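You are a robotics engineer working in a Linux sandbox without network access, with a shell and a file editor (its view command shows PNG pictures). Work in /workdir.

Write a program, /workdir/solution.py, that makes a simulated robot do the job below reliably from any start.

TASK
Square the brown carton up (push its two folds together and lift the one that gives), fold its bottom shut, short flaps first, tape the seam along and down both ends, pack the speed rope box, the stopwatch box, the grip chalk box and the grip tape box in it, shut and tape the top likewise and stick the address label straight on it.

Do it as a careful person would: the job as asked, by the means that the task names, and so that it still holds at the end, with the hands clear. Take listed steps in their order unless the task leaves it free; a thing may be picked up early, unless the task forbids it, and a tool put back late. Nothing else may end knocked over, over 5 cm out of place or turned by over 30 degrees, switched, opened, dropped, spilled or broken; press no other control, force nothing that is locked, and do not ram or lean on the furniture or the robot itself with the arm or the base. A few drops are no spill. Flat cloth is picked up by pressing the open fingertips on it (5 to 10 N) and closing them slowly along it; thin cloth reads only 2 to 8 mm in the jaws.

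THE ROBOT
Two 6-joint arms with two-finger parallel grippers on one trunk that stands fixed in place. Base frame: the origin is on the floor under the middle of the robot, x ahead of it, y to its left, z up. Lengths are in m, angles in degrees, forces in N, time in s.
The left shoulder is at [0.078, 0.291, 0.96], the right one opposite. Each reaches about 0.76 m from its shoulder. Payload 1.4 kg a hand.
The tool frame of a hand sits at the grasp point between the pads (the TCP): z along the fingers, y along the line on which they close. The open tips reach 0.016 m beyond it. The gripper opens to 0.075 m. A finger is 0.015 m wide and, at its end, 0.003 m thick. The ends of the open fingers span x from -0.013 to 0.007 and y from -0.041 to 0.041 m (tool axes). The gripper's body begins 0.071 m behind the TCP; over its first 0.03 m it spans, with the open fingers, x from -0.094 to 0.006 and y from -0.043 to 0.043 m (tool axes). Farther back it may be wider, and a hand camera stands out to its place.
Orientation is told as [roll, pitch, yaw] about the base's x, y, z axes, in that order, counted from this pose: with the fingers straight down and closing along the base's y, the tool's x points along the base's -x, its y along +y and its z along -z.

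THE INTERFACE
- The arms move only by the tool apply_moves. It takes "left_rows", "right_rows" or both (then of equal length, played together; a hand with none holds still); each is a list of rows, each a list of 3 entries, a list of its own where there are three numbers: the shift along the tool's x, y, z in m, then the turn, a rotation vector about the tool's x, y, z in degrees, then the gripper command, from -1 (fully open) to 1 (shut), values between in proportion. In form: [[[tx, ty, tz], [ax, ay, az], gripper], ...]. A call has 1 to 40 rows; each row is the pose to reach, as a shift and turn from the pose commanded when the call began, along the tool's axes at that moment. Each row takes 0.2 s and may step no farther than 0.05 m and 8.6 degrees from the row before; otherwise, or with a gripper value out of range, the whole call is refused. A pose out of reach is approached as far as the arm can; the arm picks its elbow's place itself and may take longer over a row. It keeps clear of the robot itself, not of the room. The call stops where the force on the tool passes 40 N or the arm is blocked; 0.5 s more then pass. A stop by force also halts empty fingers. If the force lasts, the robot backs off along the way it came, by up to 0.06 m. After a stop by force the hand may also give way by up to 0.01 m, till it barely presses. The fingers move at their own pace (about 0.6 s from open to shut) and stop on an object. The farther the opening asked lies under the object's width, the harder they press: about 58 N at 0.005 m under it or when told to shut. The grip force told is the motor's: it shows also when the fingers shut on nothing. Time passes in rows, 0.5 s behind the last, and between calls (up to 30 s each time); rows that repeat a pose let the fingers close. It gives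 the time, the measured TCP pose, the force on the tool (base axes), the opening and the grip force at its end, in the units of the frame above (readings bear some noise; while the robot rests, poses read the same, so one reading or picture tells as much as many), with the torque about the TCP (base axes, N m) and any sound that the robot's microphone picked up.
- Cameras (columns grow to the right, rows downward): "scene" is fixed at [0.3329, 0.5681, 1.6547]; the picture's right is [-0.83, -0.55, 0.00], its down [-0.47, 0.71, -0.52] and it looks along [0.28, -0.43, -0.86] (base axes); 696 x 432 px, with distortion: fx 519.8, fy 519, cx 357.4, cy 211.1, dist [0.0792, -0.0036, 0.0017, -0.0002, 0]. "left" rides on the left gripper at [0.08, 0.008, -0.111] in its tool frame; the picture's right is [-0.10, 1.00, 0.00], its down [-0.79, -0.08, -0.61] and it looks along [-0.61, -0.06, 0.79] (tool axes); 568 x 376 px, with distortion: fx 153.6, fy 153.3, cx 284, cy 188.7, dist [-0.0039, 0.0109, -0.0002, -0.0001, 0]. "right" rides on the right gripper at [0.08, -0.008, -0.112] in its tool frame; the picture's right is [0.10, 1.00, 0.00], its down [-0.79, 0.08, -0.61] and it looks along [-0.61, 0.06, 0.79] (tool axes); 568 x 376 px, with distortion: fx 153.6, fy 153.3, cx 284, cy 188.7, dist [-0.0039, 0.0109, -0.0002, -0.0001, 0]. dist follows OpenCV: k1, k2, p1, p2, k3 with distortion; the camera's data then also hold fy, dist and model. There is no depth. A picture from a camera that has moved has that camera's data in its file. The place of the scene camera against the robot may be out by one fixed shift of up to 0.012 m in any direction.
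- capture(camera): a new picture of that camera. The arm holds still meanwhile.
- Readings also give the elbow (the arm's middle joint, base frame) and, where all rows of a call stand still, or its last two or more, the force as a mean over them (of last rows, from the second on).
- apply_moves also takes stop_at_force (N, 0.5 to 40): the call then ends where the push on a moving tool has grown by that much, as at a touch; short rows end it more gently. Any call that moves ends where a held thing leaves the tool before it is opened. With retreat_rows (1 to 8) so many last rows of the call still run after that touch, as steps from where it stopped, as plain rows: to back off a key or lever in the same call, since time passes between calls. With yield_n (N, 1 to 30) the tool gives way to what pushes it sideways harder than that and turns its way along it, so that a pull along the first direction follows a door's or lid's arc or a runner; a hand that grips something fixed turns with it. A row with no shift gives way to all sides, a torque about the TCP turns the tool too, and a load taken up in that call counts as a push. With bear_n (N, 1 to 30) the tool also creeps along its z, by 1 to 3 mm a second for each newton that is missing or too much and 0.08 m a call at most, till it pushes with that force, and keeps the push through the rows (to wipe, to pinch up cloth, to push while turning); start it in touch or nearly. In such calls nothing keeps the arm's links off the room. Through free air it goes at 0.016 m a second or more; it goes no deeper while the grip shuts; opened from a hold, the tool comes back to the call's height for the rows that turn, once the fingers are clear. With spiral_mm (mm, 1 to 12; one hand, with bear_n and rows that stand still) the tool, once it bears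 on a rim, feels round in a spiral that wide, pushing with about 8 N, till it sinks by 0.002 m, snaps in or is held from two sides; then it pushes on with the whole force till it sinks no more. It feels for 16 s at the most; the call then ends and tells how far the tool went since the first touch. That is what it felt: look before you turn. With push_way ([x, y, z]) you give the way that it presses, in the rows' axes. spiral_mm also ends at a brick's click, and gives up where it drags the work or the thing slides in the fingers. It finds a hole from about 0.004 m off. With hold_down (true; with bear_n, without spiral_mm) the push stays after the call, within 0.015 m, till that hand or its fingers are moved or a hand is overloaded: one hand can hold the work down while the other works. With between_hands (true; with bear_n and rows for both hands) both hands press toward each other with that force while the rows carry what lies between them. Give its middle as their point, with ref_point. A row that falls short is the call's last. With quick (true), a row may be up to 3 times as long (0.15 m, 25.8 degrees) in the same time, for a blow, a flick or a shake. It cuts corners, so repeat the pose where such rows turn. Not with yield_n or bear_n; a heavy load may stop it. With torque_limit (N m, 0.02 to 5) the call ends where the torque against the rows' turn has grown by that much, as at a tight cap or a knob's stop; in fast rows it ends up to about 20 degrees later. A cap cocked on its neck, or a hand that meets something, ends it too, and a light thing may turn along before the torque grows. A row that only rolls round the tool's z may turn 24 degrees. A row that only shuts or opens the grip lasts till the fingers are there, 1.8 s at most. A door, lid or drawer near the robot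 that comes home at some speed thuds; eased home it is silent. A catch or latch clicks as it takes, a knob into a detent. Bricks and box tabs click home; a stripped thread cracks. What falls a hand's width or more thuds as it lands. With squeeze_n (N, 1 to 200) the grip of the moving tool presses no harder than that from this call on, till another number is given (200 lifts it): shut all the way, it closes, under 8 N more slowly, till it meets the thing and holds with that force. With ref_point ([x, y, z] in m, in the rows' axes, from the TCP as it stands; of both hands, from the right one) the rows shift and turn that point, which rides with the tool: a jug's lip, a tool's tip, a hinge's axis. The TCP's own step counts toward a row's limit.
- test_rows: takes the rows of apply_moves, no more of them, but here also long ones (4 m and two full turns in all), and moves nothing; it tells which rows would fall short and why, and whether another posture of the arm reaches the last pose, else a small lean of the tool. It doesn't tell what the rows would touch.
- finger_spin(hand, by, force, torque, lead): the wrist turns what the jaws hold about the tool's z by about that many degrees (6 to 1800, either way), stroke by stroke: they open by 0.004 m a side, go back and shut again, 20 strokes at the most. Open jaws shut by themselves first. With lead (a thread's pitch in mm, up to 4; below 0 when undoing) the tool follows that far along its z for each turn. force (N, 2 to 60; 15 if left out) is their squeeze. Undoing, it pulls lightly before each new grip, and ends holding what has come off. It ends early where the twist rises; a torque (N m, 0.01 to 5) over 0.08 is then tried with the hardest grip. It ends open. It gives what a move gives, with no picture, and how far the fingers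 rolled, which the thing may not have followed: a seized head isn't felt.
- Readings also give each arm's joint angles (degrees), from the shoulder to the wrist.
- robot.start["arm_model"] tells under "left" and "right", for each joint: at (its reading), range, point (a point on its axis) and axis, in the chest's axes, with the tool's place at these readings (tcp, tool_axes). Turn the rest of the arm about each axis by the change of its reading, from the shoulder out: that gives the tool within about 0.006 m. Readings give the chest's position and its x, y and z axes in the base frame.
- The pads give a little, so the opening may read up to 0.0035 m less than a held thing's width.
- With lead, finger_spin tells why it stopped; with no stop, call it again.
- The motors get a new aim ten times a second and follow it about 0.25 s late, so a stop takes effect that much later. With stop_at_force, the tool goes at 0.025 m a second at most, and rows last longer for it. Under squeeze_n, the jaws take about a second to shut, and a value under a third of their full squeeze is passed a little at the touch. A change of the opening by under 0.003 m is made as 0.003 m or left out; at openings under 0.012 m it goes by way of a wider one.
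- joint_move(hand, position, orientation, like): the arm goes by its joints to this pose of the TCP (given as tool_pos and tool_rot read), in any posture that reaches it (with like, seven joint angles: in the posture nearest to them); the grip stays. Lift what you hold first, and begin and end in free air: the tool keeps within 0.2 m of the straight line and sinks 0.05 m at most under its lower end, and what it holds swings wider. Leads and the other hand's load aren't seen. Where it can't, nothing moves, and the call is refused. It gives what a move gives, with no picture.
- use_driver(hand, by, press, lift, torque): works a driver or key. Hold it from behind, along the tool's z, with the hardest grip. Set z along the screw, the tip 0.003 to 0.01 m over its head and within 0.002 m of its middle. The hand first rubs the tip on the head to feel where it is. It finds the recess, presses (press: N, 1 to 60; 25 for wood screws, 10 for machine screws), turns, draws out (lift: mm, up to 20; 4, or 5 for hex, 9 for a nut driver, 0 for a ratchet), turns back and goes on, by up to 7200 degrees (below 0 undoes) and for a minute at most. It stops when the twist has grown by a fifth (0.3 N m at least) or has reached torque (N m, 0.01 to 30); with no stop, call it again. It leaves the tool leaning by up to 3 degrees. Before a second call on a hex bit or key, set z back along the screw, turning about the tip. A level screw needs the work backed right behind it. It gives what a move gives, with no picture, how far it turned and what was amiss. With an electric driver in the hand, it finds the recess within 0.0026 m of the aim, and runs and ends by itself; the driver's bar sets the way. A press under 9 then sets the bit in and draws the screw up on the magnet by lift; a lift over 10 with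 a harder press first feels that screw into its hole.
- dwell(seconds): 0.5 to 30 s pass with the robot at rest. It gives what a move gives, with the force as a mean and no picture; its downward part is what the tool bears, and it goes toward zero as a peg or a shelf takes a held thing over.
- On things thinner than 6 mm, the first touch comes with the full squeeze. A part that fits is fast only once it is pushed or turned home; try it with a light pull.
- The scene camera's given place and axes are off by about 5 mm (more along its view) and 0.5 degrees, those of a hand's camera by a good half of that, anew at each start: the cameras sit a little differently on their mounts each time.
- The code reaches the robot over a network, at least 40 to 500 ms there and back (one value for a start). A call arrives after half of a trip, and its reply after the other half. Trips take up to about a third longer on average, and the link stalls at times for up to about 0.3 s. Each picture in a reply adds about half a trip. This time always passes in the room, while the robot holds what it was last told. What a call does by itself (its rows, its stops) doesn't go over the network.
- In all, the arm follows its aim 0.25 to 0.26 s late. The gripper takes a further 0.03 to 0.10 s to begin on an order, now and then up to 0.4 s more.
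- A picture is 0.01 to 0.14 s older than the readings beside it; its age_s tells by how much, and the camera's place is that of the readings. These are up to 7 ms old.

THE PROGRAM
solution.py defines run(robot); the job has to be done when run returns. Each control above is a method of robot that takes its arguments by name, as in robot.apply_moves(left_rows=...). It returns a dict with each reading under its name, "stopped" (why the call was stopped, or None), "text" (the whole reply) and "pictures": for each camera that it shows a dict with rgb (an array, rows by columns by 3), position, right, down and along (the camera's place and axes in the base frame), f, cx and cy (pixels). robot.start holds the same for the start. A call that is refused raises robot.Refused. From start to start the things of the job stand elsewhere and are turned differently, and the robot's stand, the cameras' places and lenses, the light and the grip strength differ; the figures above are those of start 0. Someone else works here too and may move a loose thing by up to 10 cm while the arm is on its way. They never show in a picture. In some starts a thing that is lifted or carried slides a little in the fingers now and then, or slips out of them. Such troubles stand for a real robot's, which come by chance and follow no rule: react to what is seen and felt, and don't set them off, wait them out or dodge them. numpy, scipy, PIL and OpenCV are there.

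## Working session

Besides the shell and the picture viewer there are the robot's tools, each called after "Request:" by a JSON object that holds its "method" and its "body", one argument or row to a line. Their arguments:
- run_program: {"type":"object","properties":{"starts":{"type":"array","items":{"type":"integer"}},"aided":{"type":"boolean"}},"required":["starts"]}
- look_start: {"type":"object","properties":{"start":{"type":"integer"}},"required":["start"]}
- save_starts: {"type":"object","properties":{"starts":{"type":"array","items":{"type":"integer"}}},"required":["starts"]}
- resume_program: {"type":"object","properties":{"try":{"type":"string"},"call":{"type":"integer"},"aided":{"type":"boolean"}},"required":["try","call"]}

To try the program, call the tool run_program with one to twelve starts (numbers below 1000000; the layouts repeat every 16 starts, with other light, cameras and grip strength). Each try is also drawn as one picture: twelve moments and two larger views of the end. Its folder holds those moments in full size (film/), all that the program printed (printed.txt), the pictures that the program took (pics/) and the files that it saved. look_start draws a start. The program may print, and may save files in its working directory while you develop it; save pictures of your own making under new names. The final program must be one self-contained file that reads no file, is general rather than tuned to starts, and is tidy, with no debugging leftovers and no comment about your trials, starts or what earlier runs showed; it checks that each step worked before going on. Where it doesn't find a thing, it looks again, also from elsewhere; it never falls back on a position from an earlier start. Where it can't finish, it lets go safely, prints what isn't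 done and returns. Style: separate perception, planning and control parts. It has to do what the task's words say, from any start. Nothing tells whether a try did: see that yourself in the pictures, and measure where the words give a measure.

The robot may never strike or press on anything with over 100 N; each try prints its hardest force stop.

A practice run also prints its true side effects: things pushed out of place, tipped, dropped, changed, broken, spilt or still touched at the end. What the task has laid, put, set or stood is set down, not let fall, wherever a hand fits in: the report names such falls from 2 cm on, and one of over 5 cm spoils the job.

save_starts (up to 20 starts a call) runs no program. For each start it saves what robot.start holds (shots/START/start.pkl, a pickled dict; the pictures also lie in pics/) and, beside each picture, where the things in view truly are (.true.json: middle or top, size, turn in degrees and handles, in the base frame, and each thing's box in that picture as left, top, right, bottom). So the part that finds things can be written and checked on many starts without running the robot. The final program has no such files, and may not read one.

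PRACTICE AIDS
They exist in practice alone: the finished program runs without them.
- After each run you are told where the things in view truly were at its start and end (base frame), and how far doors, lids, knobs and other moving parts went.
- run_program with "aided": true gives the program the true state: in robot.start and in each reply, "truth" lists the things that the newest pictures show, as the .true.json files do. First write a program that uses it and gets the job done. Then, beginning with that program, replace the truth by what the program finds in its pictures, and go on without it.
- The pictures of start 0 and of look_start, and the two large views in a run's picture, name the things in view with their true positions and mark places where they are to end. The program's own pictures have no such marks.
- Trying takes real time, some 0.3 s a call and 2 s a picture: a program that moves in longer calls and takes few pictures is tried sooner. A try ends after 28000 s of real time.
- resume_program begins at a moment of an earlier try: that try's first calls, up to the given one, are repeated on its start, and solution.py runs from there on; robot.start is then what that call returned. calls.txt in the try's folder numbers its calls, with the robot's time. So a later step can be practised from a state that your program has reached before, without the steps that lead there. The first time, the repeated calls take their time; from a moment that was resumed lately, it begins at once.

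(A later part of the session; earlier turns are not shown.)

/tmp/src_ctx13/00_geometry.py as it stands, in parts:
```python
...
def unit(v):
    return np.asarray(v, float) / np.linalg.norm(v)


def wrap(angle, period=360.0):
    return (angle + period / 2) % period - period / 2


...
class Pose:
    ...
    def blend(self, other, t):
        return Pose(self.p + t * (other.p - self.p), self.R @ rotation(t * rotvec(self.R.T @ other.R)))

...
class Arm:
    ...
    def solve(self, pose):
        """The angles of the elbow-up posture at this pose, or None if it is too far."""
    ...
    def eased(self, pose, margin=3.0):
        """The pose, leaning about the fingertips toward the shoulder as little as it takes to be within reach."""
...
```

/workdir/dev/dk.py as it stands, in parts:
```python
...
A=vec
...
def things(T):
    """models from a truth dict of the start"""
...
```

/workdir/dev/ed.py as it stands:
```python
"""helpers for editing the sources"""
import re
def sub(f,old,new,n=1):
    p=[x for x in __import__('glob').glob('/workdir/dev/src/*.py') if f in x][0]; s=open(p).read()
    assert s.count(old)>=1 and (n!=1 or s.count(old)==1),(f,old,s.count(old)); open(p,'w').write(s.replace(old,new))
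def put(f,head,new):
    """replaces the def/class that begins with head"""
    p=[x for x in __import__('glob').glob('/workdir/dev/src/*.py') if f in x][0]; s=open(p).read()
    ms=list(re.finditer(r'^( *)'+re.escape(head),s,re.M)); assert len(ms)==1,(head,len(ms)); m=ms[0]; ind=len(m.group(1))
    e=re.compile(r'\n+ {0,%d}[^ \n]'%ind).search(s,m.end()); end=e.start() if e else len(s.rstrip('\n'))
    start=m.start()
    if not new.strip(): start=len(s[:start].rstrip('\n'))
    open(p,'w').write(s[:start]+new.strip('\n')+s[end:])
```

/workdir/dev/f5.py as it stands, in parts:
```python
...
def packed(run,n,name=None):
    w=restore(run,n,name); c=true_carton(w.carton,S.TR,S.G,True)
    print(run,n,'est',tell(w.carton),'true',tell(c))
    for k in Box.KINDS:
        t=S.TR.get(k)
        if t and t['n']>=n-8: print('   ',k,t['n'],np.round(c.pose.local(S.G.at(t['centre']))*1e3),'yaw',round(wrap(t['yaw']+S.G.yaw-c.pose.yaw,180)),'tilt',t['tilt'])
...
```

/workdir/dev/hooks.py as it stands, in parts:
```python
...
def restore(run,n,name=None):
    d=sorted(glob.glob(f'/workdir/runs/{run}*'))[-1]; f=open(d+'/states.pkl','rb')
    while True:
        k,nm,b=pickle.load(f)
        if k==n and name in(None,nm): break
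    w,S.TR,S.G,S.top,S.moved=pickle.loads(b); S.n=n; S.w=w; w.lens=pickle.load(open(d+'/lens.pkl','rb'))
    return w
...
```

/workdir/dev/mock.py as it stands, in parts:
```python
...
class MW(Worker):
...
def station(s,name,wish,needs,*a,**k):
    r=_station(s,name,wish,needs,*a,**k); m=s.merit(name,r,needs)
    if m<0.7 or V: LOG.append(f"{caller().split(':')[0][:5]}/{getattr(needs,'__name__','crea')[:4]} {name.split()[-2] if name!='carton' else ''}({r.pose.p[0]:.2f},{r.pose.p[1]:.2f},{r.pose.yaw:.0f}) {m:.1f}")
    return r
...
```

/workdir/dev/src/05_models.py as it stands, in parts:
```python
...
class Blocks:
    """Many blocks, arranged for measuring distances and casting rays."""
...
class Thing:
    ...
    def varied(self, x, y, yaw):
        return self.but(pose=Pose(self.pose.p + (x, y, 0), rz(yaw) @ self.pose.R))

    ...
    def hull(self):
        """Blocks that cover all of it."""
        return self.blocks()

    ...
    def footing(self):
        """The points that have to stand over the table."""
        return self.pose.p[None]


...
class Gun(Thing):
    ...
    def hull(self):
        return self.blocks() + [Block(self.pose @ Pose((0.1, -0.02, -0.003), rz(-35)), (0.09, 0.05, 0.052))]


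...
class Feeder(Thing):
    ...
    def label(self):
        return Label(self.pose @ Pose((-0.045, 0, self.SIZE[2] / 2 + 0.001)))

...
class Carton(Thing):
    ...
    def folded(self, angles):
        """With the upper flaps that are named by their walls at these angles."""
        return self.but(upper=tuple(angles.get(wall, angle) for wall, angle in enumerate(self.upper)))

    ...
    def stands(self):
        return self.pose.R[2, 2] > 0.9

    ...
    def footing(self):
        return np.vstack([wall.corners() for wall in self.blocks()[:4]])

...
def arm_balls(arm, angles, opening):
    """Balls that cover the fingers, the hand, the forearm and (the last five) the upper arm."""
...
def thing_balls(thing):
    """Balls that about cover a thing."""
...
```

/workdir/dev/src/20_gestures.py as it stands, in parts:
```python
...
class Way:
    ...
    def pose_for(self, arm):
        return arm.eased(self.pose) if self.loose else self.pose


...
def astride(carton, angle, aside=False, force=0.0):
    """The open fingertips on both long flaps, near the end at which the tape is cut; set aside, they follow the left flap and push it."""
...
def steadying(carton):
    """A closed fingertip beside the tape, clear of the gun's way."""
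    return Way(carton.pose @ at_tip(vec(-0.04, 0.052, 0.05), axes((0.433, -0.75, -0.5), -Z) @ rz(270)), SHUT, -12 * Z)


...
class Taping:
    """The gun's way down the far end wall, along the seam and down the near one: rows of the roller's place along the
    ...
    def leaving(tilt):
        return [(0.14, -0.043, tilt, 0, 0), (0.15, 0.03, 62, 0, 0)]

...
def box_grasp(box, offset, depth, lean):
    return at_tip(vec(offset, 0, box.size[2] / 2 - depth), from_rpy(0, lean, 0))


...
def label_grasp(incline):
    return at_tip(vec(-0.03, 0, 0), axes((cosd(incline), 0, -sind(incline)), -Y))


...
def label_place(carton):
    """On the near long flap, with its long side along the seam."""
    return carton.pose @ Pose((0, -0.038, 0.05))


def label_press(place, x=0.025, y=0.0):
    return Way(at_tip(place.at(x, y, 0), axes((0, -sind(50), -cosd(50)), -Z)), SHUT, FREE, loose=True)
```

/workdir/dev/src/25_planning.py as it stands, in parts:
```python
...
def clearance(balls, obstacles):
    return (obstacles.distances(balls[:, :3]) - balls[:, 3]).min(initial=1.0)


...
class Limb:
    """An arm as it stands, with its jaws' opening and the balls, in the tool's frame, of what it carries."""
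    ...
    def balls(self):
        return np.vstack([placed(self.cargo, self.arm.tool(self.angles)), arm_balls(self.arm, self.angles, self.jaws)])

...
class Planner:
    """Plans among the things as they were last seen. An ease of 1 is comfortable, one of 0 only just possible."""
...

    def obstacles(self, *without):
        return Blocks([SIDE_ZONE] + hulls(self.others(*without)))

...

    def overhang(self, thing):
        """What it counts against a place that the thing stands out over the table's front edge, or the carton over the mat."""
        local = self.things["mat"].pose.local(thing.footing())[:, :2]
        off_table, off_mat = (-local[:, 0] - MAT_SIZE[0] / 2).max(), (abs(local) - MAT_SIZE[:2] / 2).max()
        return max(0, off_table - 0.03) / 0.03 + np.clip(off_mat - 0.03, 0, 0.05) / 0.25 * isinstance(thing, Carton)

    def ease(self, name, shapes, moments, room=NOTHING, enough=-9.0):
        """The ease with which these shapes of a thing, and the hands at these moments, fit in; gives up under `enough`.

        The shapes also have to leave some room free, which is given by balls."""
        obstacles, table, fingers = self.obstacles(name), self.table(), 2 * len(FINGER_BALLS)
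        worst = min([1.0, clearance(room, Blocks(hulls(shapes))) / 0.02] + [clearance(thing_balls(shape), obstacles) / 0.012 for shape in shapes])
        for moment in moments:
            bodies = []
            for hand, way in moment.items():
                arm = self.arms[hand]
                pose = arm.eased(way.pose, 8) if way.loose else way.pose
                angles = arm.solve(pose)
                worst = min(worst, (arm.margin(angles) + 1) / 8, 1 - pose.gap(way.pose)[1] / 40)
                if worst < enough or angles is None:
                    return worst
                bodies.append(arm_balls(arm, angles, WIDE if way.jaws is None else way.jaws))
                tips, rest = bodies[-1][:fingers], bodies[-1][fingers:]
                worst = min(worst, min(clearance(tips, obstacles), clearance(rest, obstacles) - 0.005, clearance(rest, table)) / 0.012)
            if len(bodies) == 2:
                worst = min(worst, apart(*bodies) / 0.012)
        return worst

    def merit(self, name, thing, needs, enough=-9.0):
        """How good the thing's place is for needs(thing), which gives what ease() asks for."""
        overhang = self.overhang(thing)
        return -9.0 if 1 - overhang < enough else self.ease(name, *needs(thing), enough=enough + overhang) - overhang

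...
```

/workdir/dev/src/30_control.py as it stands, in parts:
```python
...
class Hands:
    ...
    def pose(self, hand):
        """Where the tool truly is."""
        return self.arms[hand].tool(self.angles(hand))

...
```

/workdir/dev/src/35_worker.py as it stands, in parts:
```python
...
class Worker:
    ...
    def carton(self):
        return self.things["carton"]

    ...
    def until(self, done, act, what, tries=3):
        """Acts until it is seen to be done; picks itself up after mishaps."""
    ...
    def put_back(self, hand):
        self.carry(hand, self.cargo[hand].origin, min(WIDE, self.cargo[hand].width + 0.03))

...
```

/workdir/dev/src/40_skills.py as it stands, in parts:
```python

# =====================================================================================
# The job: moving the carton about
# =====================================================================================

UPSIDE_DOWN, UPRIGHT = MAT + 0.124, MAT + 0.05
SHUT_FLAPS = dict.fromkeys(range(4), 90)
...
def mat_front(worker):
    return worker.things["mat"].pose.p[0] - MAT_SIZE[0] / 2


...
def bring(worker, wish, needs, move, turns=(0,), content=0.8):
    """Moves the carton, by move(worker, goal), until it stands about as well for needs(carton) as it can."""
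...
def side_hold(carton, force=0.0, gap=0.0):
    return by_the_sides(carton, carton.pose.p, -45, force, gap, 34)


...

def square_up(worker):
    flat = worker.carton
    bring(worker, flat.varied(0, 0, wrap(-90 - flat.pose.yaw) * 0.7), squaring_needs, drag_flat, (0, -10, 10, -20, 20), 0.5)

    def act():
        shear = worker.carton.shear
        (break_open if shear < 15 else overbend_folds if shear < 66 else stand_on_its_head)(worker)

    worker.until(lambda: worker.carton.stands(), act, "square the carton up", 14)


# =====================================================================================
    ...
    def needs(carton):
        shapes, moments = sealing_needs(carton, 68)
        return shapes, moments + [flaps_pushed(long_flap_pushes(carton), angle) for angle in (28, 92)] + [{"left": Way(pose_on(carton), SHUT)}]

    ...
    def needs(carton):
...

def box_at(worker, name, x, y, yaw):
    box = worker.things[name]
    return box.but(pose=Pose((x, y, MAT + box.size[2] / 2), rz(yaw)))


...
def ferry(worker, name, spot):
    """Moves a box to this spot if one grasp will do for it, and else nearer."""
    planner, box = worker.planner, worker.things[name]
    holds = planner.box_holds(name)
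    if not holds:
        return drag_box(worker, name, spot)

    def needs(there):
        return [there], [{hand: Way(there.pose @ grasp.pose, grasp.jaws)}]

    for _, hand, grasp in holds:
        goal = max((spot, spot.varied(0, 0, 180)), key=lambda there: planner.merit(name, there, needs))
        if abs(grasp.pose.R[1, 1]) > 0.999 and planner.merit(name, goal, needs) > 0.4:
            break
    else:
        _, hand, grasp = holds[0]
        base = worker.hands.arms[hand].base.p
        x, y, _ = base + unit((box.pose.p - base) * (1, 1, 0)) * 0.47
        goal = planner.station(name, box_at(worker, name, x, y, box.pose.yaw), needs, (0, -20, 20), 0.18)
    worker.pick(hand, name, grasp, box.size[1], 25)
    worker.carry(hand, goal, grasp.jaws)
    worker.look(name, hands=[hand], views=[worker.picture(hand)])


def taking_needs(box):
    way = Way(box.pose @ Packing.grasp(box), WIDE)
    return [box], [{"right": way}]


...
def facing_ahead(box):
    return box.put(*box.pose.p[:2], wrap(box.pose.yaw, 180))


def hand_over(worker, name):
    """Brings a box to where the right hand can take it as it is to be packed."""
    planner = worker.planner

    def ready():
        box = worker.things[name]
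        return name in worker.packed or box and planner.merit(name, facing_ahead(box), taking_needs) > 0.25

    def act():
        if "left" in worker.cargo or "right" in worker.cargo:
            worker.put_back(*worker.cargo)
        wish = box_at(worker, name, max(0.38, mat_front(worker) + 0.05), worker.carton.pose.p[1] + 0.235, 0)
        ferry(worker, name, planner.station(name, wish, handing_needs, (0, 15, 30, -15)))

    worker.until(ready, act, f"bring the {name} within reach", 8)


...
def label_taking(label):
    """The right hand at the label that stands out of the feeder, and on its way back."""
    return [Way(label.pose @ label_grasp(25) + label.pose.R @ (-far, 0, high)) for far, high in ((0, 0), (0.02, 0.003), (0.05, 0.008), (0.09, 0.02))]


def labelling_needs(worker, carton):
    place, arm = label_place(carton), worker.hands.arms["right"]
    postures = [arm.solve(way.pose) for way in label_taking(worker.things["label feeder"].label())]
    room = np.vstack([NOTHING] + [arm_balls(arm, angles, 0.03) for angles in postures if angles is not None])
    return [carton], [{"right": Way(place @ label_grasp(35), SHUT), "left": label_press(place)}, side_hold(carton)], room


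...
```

View /workdir/v/layouts.png

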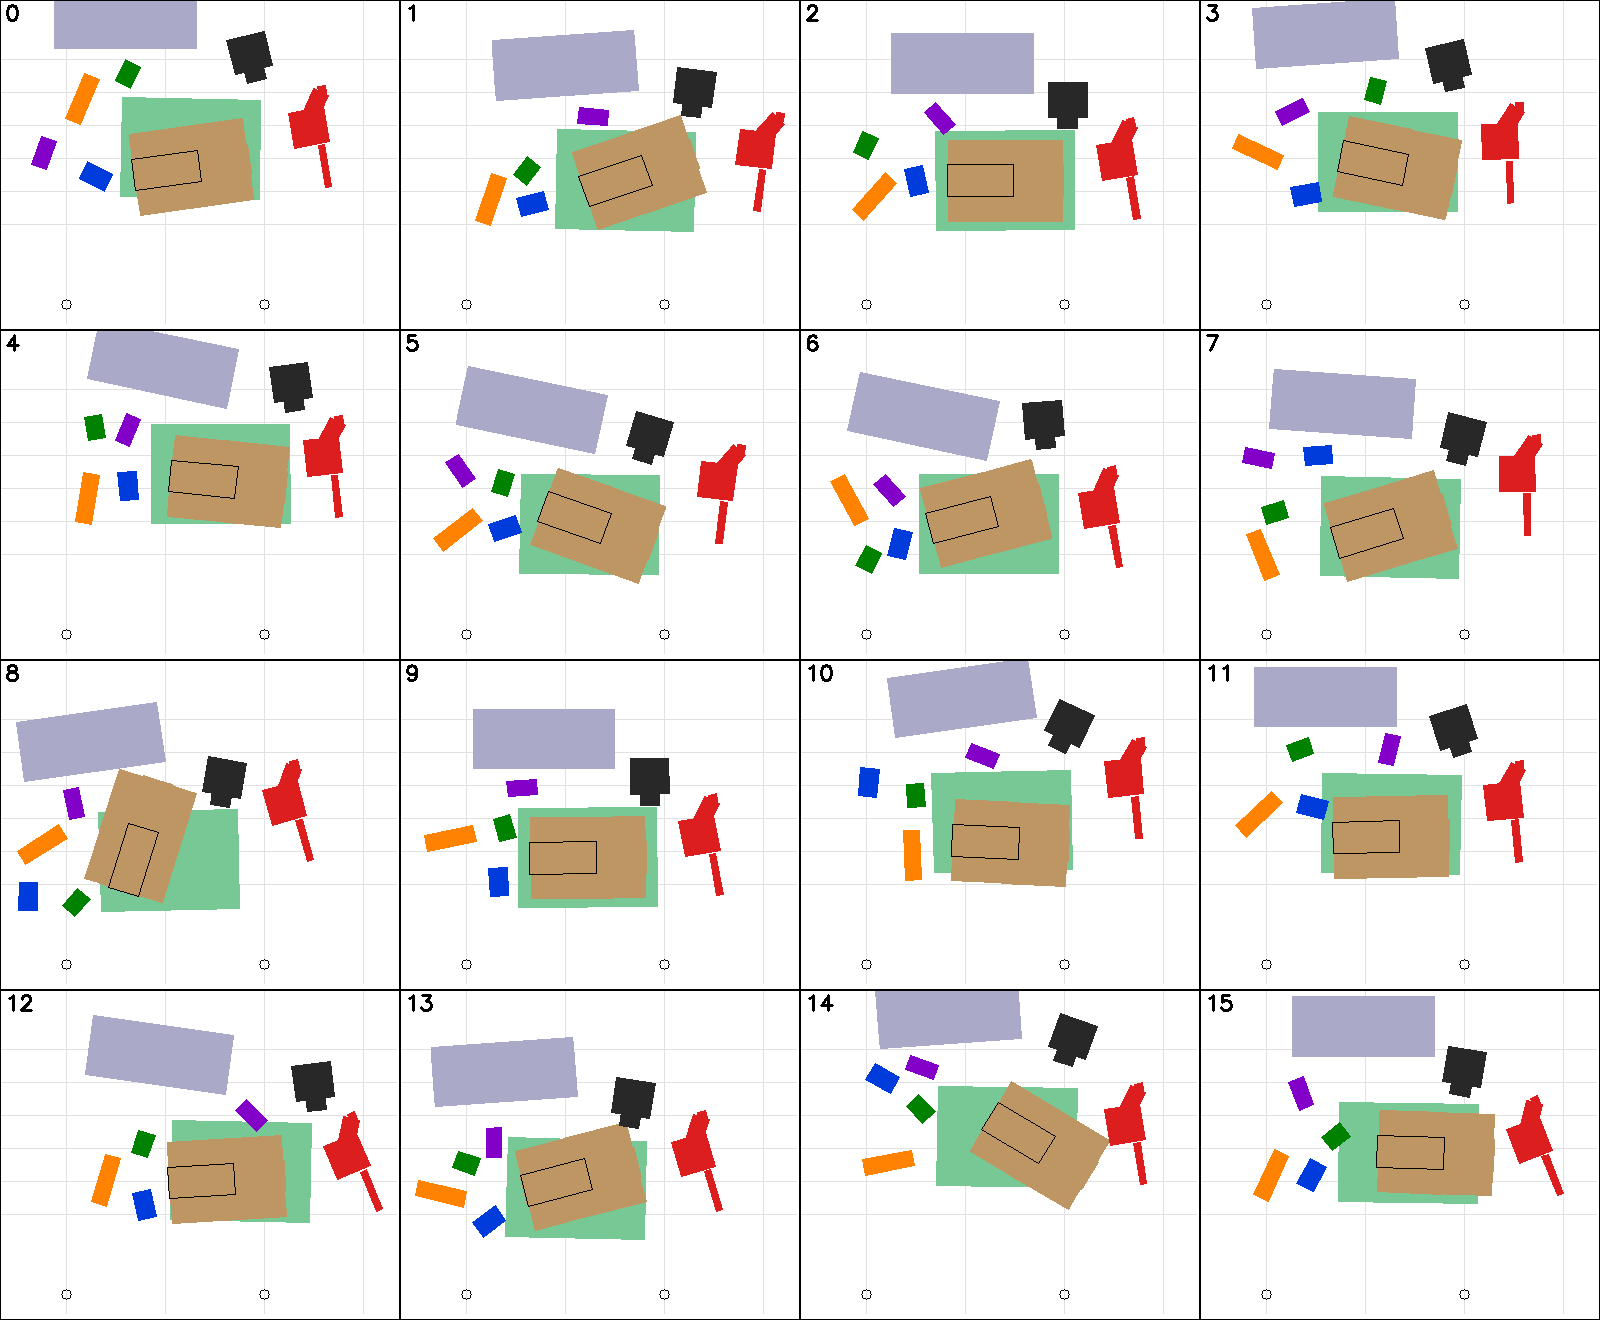

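```bash
cd /workdir/dev; export OMP_NUM_THREADS=1 OPENBLAS_NUM_THREADS=1; cat > e1.py <<'E'
from ed import *
sub('40_',"""        base = worker.hands.arms[hand].base.p
        x, y, _ = base + unit((box.pose.p - base) * (1, 1, 0)) * 0.47
""","""        x, y, _ = box.pose.blend(spot.pose, min(1, 0.18 / (box.pose.gap(spot.pose)[0] + 0.001))).p
""")
E
python e1.py
cat > why.py <<'E'
def why(w,name,thing,needs,below=0.7):
    from dk import Planner,np
    P=w.planner; shapes,moments,*room=needs(thing); out=[f'overhang {P.overhang(thing):.2f}']
    def culprit(sh,mo,v):
        for n in P.things:
            if n not in(name,'mat') and P.things[n] and Planner(P.arms,{k:t for k,t in P.things.items() if k!=n}).ease(name,sh,mo)>v+0.01: return n.replace(' box','')
        return 'arm'+str([ (None if q is None else np.round(q).astype(int).tolist()) for q in (P.arms[h].solve(P.arms[h].eased(wy.pose,8) if wy.loose else wy.pose) for m in mo for h,wy in m.items())])
    for k,s in enumerate(shapes):
        v=P.ease(name,[s],[])
        if v<below: out.append(f'shape{k} {culprit([s],[],v)} {v:.2f}')
    for k,m in enumerate(moments):
        v=P.ease(name,[],[m])
        if v<below: out.append(f'm{k} {culprit([],[m],v)} {v:.2f}')
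    print('  ',np.round(thing.pose.p,3),round(thing.pose.yaw),f'merit {P.merit(name,thing,needs):.2f}','; '.join(out))
def first(run,nm,k=0):
    import glob; from hooks import restore
    l=[l for l in open(sorted(glob.glob(f'/workdir/runs/{run}*'))[-1]+'/trace.txt') if len(l.split())>2 and l.split()[2]==nm]; return restore(run,int(l[k].split()[0]),nm)
E
cat > g3.py <<'E'
from mock import *
from why import why
for k in eval(sys.argv[1]):
    w=MW(k); f=w.carton; print(k); why(w,'carton',f,squaring_needs)
    g=w.planner.station('carton',f.varied(0,0,wrap(-90-f.pose.yaw)*0.7),squaring_needs,(0,-10,10,-20,20)); why(w,'carton',g,squaring_needs)
E
python g3.py '[9,12,15,4,6,13,1,5,7,8]'
```

```text
9
   [ 0.383 -0.068  0.729] -90 merit -1.41 overhang 0.00; shape1 grip chalk 0.66; m0 tape gun -1.41; m1 grip chalk -0.84; m2 grip chalk -0.84; m4 arm[[60, -14, 168, -33, 94, -52]] 0.27
   [ 0.308 -0.068  0.729] -90 merit -0.27 overhang 0.00; m0 stopwatch -0.25; m1 stopwatch -0.25; m2 stopwatch -0.25; m4 arm[[84, -23, 171, -24, 114, -39]] -0.27
12
   [ 0.407 -0.184  0.729] -87 merit -0.29 overhang 0.00; m0 grip chalk -0.12; m1 grip chalk -0.29; m2 grip chalk -0.29; m4 arm[[13, -43, 175, -2, 52, -81]] 0.15
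   [ 0.392 -0.184  0.729] -89 merit -0.14 overhang 0.00; m0 grip chalk 0.13; m1 grip chalk -0.04; m2 grip chalk -0.04; m4 arm[[20, -54, 177, 2, 59, -74]] -0.14
15
   [ 0.486 -0.212  0.729] -92 merit -1.51 overhang 0.08; m0 tape gun -1.43; m1 grip chalk -1.08; m2 grip chalk -1.08
   [ 0.366 -0.227  0.729] -91 merit -0.18 overhang 0.14; m4 arm[[2, -74, 176, 31, 47, -87]] -0.03
4
   [ 0.521 -0.189  0.729] -96 merit -1.23 overhang 0.00; m0 tape gun -1.23; m1 stopwatch -0.58; m2 stopwatch -0.58
   [ 0.506 -0.249  0.729] -92 merit 0.07 overhang 0.08; shape0 tape gun 0.27; m0 tape gun 0.15
6
   [ 0.425 -0.062  0.729] -76 merit -0.25 overhang 0.00; m0 stopwatch -0.25; m1 stopwatch -0.25; m2 stopwatch -0.25
   [ 0.455 -0.032  0.729] -76 merit 0.10 overhang 0.00; shape1 grip tape 0.16; m0 grip tape 0.16; m1 grip tape 0.10; m2 grip tape 0.10
13
   [ 0.416 -0.046  0.729] -76 merit -1.00 overhang 0.00; shape1 grip tape 0.63; m0 tape gun -1.00; m1 grip chalk 0.40; m2 grip chalk 0.40
   [ 0.386 -0.031  0.729] -76 merit 0.24 overhang 0.00; m0 tape gun 0.24; m1 stopwatch 0.32; m2 stopwatch 0.32; m4 arm[[50, -13, 167, -33, 74, -64]] 0.51
1
   [ 0.457 -0.223  0.729] -72 merit -3.42 overhang 0.00; m0 stopwatch -0.21; m1 stopwatch 0.01; m2 stopwatch 0.01; m4 arm[[-19, 0, 144, 39, 30, -149]] -3.42
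   [ 0.442 -0.178  0.729] -105 merit 0.31 overhang 0.00; shape0 grip tape 0.33; shape1 grip tape 0.33; m0 grip chalk 0.31; m1 grip chalk 0.52; m2 grip chalk 0.52
5
   [ 0.389 -0.099  0.729] -110 merit -0.92 overhang 0.00; m0 grip chalk -0.92; m1 grip chalk -0.80; m2 grip chalk -0.80; m4 arm[[68, -4, 157, -28, 118, -36]] 0.57
   [ 0.389 -0.129  0.729] -116 merit 0.74 overhang 0.00
7
   [ 0.388 -0.076  0.729] -73 merit 0.56 overhang 0.00; m0 label feeder 0.56; m4 arm[[33, -27, 172, -18, 57, -76]] 0.62
   [ 0.418 -0.091  0.729] -85 merit 0.92 overhang 0.00
8
   [0.448 0.076 0.729] -17 merit -12.45 overhang 0.20; shape1 grip chalk 0.49; m0 arm[[42, 49, 176, -85, 106, 109], None] -12.25; m1 arm[[41, 47, 175, -82, 105, 108], None] -12.25; m2 arm[[41, 47, 175, -82, 105, 108], [35, 67, 26, 73, 53, -46]] -0.96; m4 arm[[18, 48, 77, 85, 35, -179]] -7.27
   [0.388 0.001 0.729] -78 merit 0.49 overhang 0.00; m0 speed rope 0.64; m4 arm[[57, -5, 161, -36, 81, -59]] 0.49
```

```bash
cd /workdir/dev; export OMP_NUM_THREADS=1 OPENBLAS_NUM_THREADS=1; cat > g3.py <<'E'
from mock import *
from why import why
for k in eval(sys.argv[1]):
    w=MW(k); f=w.carton; print(k); T=dict(w.things); wish=f.varied(0,0,wrap(-90-f.pose.yaw)*0.7)
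    for drop in [[n] for n in Box.KINDS]+[list(Box.KINDS)]:
        w.things.update(T)
        for n in drop: w.things[n]=None
        g=w.planner.station('carton',wish,squaring_needs,(0,-10,10,-20,20)); print(drop[0][:10] if len(drop)==1 else 'all',end=''); why(w,'carton',g,squaring_needs,0.4)
E
python g3.py '[9,12,15,4]' > /tmp/a.txt & python g3.py '[6,13,1,8]' > /tmp/b.txt; wait; cat /tmp/a.txt /tmp/b.txt | cut -c1-130
```

```text
9
speed rope   [ 0.308 -0.068  0.729] -90 merit -0.27 overhang 0.00; m0 stopwatch -0.25; m1 stopwatch -0.25; m2 stopwatch -0.25; m4 
grip chalk   [ 0.413 -0.038  0.729] -90 merit 0.19 overhang 0.00; m0 arm[[4, 52, 101, 22, 47, 6], [-6, 54, 96, 36, 50, -8]] 0.19
grip tape    [ 0.308 -0.068  0.729] -90 merit -0.27 overhang 0.00; m0 stopwatch -0.25; m1 stopwatch -0.25; m2 stopwatch -0.25; m4 
stopwatch    [ 0.353 -0.053  0.729] -80 merit -0.09 overhang 0.00; m0 tape gun -0.09; m4 arm[[59, -24, 173, -28, 85, -57]] -0.09
all   [ 0.413 -0.023  0.729] -90 merit 0.90 overhang 0.00
12
speed rope   [ 0.392 -0.184  0.729] -89 merit -0.14 overhang 0.00; m0 grip chalk 0.13; m1 grip chalk -0.04; m2 grip chalk -0.04; m
grip chalk   [ 0.437 -0.184  0.729] -109 merit 0.80 overhang 0.00
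grip tape    [ 0.437 -0.184  0.729] -79 merit 0.08 overhang 0.00; shape1 grip chalk 0.08; m0 speed rope 0.30
stopwatch    [ 0.407 -0.184  0.729] -79 merit 0.63 overhang 0.00
all   [ 0.467 -0.169  0.729] -89 merit 1.00 overhang 0.00
15
speed rope   [ 0.366 -0.227  0.729] -91 merit -0.18 overhang 0.14; m4 arm[[2, -74, 176, 31, 47, -87]] -0.03
grip chalk   [ 0.486 -0.107  0.729] -91 merit 1.00 overhang 0.00
grip tape    [ 0.366 -0.227  0.729] -91 merit -0.18 overhang 0.14; m4 arm[[2, -74, 176, 31, 47, -87]] -0.03
stopwatch    [ 0.426 -0.137  0.729] -71 merit 0.80 overhang 0.00
all   [ 0.486 -0.107  0.729] -91 merit 1.00 overhang 0.00
4
speed rope   [ 0.506 -0.249  0.729] -92 merit 0.07 overhang 0.08; shape0 tape gun 0.27; m0 tape gun 0.15
grip chalk   [ 0.506 -0.249  0.729] -92 merit 0.07 overhang 0.08; shape0 tape gun 0.27; m0 tape gun 0.15
grip tape    [ 0.506 -0.249  0.729] -92 merit 0.07 overhang 0.08; shape0 tape gun 0.27; m0 tape gun 0.15
stopwatch    [ 0.446 -0.129  0.729] -92 merit 1.00 overhang 0.00
all   [ 0.446 -0.129  0.729] -92 merit 1.00 overhang 0.00
6
speed rope   [ 0.455 -0.032  0.729] -76 merit 0.10 overhang 0.00; shape1 grip tape 0.16; m0 grip tape 0.16; m1 grip tape 0.10; m2 
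grip chalk   [ 0.455 -0.032  0.729] -76 merit 0.10 overhang 0.00; shape1 grip tape 0.16; m0 grip tape 0.16; m1 grip tape 0.10; m2 
grip tape    [ 0.455 -0.047  0.729] -86 merit 0.37 overhang 0.00; m0 tape gun 0.37
stopwatch    [ 0.41  -0.062  0.729] -66 merit 0.85 overhang 0.00
all   [ 0.455 -0.032  0.729] -86 merit 1.00 overhang 0.00
13
speed rope   [ 0.386 -0.031  0.729] -76 merit 0.24 overhang 0.00; m0 tape gun 0.24; m1 stopwatch 0.32; m2 stopwatch 0.32
grip chalk   [ 0.401 -0.016  0.729] -76 merit 0.32 overhang 0.00; shape1 grip tape 0.36; m0 speed rope 0.32
grip tape    [ 0.416 -0.031  0.729] -106 merit 1.00 overhang 0.00
stopwatch    [ 0.386 -0.016  0.729] -76 merit 0.48 overhang 0.00
all   [ 0.416 -0.001  0.729] -86 merit 1.00 overhang 0.00
1
speed rope   [ 0.442 -0.178  0.729] -105 merit 0.31 overhang 0.00; shape0 grip tape 0.33; shape1 grip tape 0.33; m0 grip chalk 0.3
grip chalk   [ 0.442 -0.193  0.729] -85 merit 0.95 overhang 0.00
grip tape    [ 0.502 -0.193  0.729] -95 merit 1.00 overhang 0.00
stopwatch    [ 0.397 -0.148  0.729] -75 merit 0.60 overhang 0.00
all   [ 0.442 -0.193  0.729] -85 merit 0.95 overhang 0.00
8
speed rope   [0.403 0.001 0.729] -78 merit 0.81 overhang 0.00
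grip chalk   [0.388 0.001 0.729] -78 merit 0.49 overhang 0.00
grip tape    [0.388 0.001 0.729] -78 merit 0.49 overhang 0.00
stopwatch    [0.388 0.001 0.729] -78 merit 0.49 overhang 0.00
all   [0.418 0.046 0.729] -88 merit 1.00 overhang 0.00
```

```bash
cd /workdir/dev; export OMP_NUM_THREADS=1 OPENBLAS_NUM_THREADS=1; cat > e1.py <<'E'
from ed import *
sub('25_','''    def obstacles(self, *without):''','''    def without(self, *names):
        return Planner(self.arms, {name: thing for name, thing in self.things.items() if name not in names})

    def obstacles(self, *without):''')
sub('25_','''    def ease(self, name''','''    def room_for(self, shapes, moments):
        """Balls that cover these shapes, and the arms at these moments."""
        limbs = [Limb(self.arms[hand], self.arms[hand].solve(way.pose_for(self.arms[hand])), WIDE if way.jaws is None else way.jaws)
                 for moment in moments for hand, way in moment.items()]
        return np.vstack([NOTHING] + [thing_balls(shape) for shape in shapes] + [limb.balls() for limb in limbs if limb.angles is not None])

    def ease(self, name''')
put('40_','def labelling_needs(','''def labelling_needs(worker, carton):
    place, taking = label_place(carton), [{"right": way} for way in label_taking(worker.things["label feeder"].label())]
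    laying = {"right": Way(place @ label_grasp(35), SHUT), "left": label_press(place)}
    return [carton], [laying, side_hold(carton)], worker.planner.room_for([], taking)''')
sub('40_',"return [Way(label.pose @ label_grasp(25) + label.pose.R @ (-far, 0, high)) for far, high in ((0, 0), (0.02, 0.003), (0.05, 0.008), (0.09, 0.02))]",
"""stages = ((0, 0), (0.02, 0.003), (0.05, 0.008), (0.09, 0.02))
    return [Way(label.pose @ label_grasp(25) + label.pose.R @ (-far, 0, high), SHUT) for far, high in stages]""")
put('40_','def square_up(','''def square_up(worker):
    flat, turns = worker.carton, (0, -10, 10, -20, 20)
    wish = flat.varied(0, 0, wrap(-90 - flat.pose.yaw) * 0.7)
    make_room(worker, wish, squaring_needs, turns)
    bring(worker, wish, squaring_needs, drag_flat, turns, 0.6)

    def act():
        shear = worker.carton.shear
        (break_open if shear < 15 else overbend_folds if shear < 66 else stand_on_its_head)(worker)

    worker.until(lambda: worker.carton.stands(), act, "square the carton up", 14)''')
put('40_','def hand_over(','''def hand_over(worker, name):
    """Brings a box to where the right hand can take it as it is to be packed."""
    def spot():
        wish = box_at(worker, name, max(0.38, mat_front(worker) + 0.05), worker.carton.pose.p[1] + 0.235, 0)
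        return worker.planner.station(name, wish, handing_needs, (0, 15, 30, -15))

    shift_box(worker, name, spot, lambda box: worker.planner.merit(name, facing_ahead(box), taking_needs) > 0.25, 8)''')
import re
s=open('src/40_skills.py').read()
a=s.index('def box_at('); b=s.index('def taking_needs(')
block=s[a:b]; s=s[:a]+s[b:]
head='''# =====================================================================================
# The job: squaring the carton up'''
block+='''def shift_box(worker, name, spot, will_do, tries):
    """Ferries a box toward spot() until will_do(box)."""
    def act():
        if worker.cargo:
            worker.put_back(*worker.cargo)
        ferry(worker, name, spot())

    worker.until(lambda: name in worker.packed or worker.things[name] and will_do(worker.things[name]), act, f"move the {name}", tries)


def make_room(worker, wish, needs, turns):
    """Moves boxes aside if they keep the carton from a good place."""
    planner = worker.planner
    for names in [()] + [(name,) for name in Box.KINDS] + [tuple(Box.KINDS)]:
        place = planner.without(*names).station("carton", wish, needs, turns)
        if planner.without(*names).merit("carton", place, needs) > 0.65:
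            break
    room = planner.room_for(*needs(place))

    def aside(box):
        return [box], [{"left": Way(box.pose @ box_grasp(box, 0, 0.02, 0), WIDE)}], room + (0, 0, 0, 0.01)

    def spot(name):
        x, y, _ = worker.things[name].pose.p
        return planner.station(name, box_at(worker, name, x, y + 0.08, 0), aside, (0, 30, -30, 60, -60, 90), 0.18)

    for name in names:
        with contextlib.suppress(Failed):
            shift_box(worker, name, functools.partial(spot, name), lambda box: clearance(room, Blocks(box.hull())) > 0.014, 3)


'''
s=s.replace(head,'''# =====================================================================================
# The job: moving the boxes about
# =====================================================================================

'''+block+head)
open('src/40_skills.py','w').write(s)
E
python e1.py; (python mock.py '[1,4,6,8,9]' -v > /tmp/a.txt & python mock.py '[12,13,15,3,14]' -v > /tmp/b.txt; wait; cat /tmp/a.txt /tmp/b.txt | sed 's/ [a-z_]*\/[a-z_]* [a-z]*([^)]*) 1.0//g; s/take_label:[0-9]* label feeder r -[0-9]*//')
```

```text
== 1 ok calls 496 rows 5484 pics 107 38s
   make_/squa (0.44,-0.18,-105) 0.3 make_/squa (0.44,-0.18,-105) 0.3 make_/squa (0.44,-0.19,-85) 0.9 bring/squa (0.44,-0.19,-85) 0.9 lay_g/gun_ tape(0.46,-0.46,46) 0.6 [slack ferry:155 -34] bring/need (0.50,-0.08,-33) 0.7
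   
== 4 ok calls 484 rows 5361 pics 105 48s
   make_/squa (0.51,-0.25,-92) 0.1 make_/squa (0.51,-0.25,-92) 0.1 make_/squa (0.51,-0.25,-92) 0.1 make_/squa (0.51,-0.25,-92) 0.1 bring/need (0.52,-0.10,-33) 0.9
   
== 6 ok calls 480 rows 5236 pics 105 62s
   make_/squa (0.45,-0.03,-76) 0.1 make_/squa (0.45,-0.03,-76) 0.1 make_/squa (0.45,-0.03,-76) 0.1 make_/squa (0.45,-0.05,-86) 0.4 make_/squa (0.41,-0.06,-66) 0.8 bring/squa (0.41,-0.06,-66) 0.8 bring/need (0.49,-0.11,-33) 0.4
   turn_long_flap:388 apart -4; 
== 8 ok calls 503 rows 5432 pics 113 50s
   make_/squa (0.39,0.00,-78) 0.5 make_/squa (0.40,0.00,-78) 0.8 bring/squa (0.40,0.00,-78) 0.8 bring/need (0.53,0.01,-33) 0.1 bring/crea (0.53,0.05,-0) 0.8
   play:575 apart -25; 
== 9 ok calls 504 rows 5470 pics 109 63s
   make_/squa (0.31,-0.07,-90) -0.3 make_/squa (0.31,-0.07,-90) -0.3 make_/squa (0.41,-0.04,-90) 0.2 make_/squa (0.31,-0.07,-90) -0.3 make_/squa (0.35,-0.05,-80) -0.1 make_/squa (0.41,-0.02,-90) 0.9 bring/squa (0.41,-0.02,-90) 0.9 bring/need (0.50,-0.08,-33) 0.6
   
== 12 ok calls 495 rows 5508 pics 109 47s
   make_/squa (0.39,-0.18,-89) -0.1 make_/squa (0.39,-0.18,-89) -0.1 make_/squa (0.44,-0.18,-109) 0.8 bring/squa (0.44,-0.18,-109) 0.8 lay_g/gun_ tape(0.45,-0.46,46) 0.9 bring/tumb (0.43,-0.05,-0) 0.7 tumbl/tumb (0.43,-0.05,-0) 0.7 tumbl/tumb (0.45,-0.05,-42) 0.7 bring/need (0.52,-0.10,-33) 0.8
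   drag_box:133 apart -1; 
== 13 ok calls 490 rows 5342 pics 105 51s
   make_/squa (0.39,-0.03,-76) 0.2 make_/squa (0.39,-0.03,-76) 0.2 make_/squa (0.40,-0.02,-76) 0.3 bring/need (0.52,-0.02,-33) 0.6
   play:575 apart -4; 
== 15 ok calls 480 rows 5305 pics 105 36s
   make_/squa (0.37,-0.23,-91) -0.2 make_/squa (0.37,-0.23,-91) -0.2 bring/need (0.52,-0.07,-33) 0.8
   
== 3 ok calls 492 rows 5441 pics 107 23s
   make_/squa (0.46,-0.10,-103) 0.7 bring/squa (0.46,-0.10,-103) 0.7 bring/need (0.52,-0.10,-33) 0.9
   
== 14 ok calls 505 rows 5637 pics 111 29s
   make_/squa (0.45,-0.18,-99) 0.6 bring/need (0.52,-0.10,-33) 0.9
   
```

View /workdir/shots/8/pics/000_scene.png

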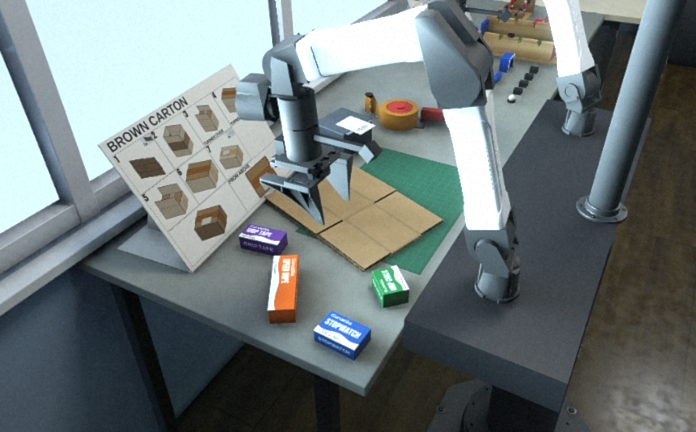

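```bash
cd /workdir/dev; export OMP_NUM_THREADS=1 OPENBLAS_NUM_THREADS=1; cat > e1.py <<'E'
from ed import *
put('25_','def overhang(','''    def overhang(self, thing):
        """What it counts against a place that the thing stands out over the table's front or left edge, or the carton over the mat."""
        local = self.things["mat"].pose.local(thing.footing())[:, :2]
        off_table = max(-local[:, 0].min() - MAT_SIZE[0] / 2, local[:, 1].max() - 0.43)
        off_mat = (abs(local) - MAT_SIZE[:2] / 2).max()
        return max(0, off_table - 0.03) / 0.03 + np.clip(off_mat - 0.03, 0, 0.05) / 0.25 * isinstance(thing, Carton)''')
E
python e1.py; cat > g4.py <<'E'
from mock import *
from why import why
import dk
names=['f']*14+['b']*12+['cam']*2+['b2','b3','b4','cuff','cw']+['fa']*6+['ua']*5
def pairs(a,b):
    radii = [balls[:, 3] + 0.04 * (np.arange(len(balls)) >= len(balls) - 5) for balls in (a,b)]
    D=np.linalg.norm(a[:,None,:3]-b[:,:3],axis=-1)-radii[0][:,None]-radii[1]
    i,j=np.unravel_index(D.argmin(),D.shape); return round(D.min()*1e3),f'{names[i]}{i}-{names[j]}{j}'
_st=Planner.station
def st(s,name,wish,needs,*a,**k):
    r=_st(s,name,wish,needs,*a,**k)
    if name=='carton' and abs(wish.pose.yaw+33)<1: why(w,name,r,needs)
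    return r
Planner.station=st
for k in eval(sys.argv[1]):
    w=MW(k); print(k)
    for what,step in STEPS[1:7]: step(w)
    c=w.carton.folded(SHUT_FLAPS); A=w.hands.arms; t=Taping(c,GUN_TAPING_GRASP)
    for rows,hold in ((t.APPROACH+t.FIRST_HALF,astride(c,90)),(t.SECOND_HALF+t.LAST_WALL[::3]+t.CUT[::3]+t.leaving(62),steadying(c))):
        L=arm_balls(A['left'],A['left'].solve(hold.pose),0.04)
        print([pairs(L,arm_balls(A['right'],A['right'].solve(t.way(*r).pose),0.02)) for r in rows])
E
python g4.py '[8]' > /tmp/a.txt & python g4.py '[6,5]' > /tmp/b.txt; wait; cat /tmp/a.txt /tmp/b.txt
```

```text
8
   [ 0.427 -0.065  0.846] -33 merit 1.00 overhang 0.00
   [0.532 0.01  0.772] -33 merit 0.14 overhang 0.20; shape0 label feeder 0.65; m12 arm[[43, 38, 147, -81, 118, -55], [32, 63, 37, 49, 79, -23]] 0.34; m14 arm[[19, 38, 146, -81, 57, 55], [23, 46, 72, 33, 58, -43]] 0.45; m17 arm[[31, 38, 99, 10, 89, -1], [25, 72, 33, 51, 73, -29]] 0.60
[(169, 'b14-b25'), (151, 'b14-b25'), (129, 'b14-b25'), (121, 'b14-b25'), (88, 'b329-b25'), (57, 'b329-f2')]
[(96, 'ua39-b17'), (29, 'ua39-b17'), (22, 'ua40-b17'), (5, 'ua40-b17'), (1, 'ua41-b17'), (14, 'ua41-b17'), (16, 'ua40-b17'), (46, 'ua39-b17'), (37, 'ua39-b17'), (47, 'ua39-f2')]
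6
   [ 0.442 -0.065  0.846] -33 merit 1.00 overhang 0.00
   [ 0.487 -0.11   0.772] -33 merit 0.35 overhang 0.17; shape2 label feeder 0.63; m1 arm[[77, 14, 152, -62, 126, -49], [22, 60, 70, 20, 35, 35]] 0.52; m9 arm[[74, 60, 86, -36, 148, -46]] 0.53
[(169, 'b14-b25'), (151, 'b14-b25'), (129, 'b14-b25'), (121, 'b14-b25'), (88, 'b329-b25'), (57, 'b329-f2')]
[(125, 'cam26-f0'), (104, 'ua39-b17'), (101, 'ua39-b17'), (91, 'ua40-b17'), (96, 'ua40-b17'), (98, 'cam26-f7'), (90, 'cam26-f7'), (86, 'cam26-f0'), (92, 'cam26-f0'), (112, 'ua39-f1')]
5
   [ 0.457 -0.065  0.846] -33 merit 0.95 overhang 0.05
   [ 0.487 -0.065  0.772] -28 merit 0.19 overhang 0.16; shape0 placard 0.37; m1 arm[[79, 15, 149, -61, 123, -50], [17, 53, 85, 12, 35, 36]] 0.35
[(169, 'b14-b25'), (151, 'b14-b25'), (129, 'b14-b25'), (121, 'b14-b25'), (88, 'b329-b25'), (57, 'b329-f2')]
[(125, 'cam26-f0'), (107, 'cam26-f0'), (105, 'ua40-b17'), (96, 'ua40-b17'), (98, 'ua41-b17'), (98, 'cam26-f7'), (90, 'cam26-f7'), (86, 'cam26-f0'), (92, 'cam26-f0'), (107, 'ua39-f1')]
```

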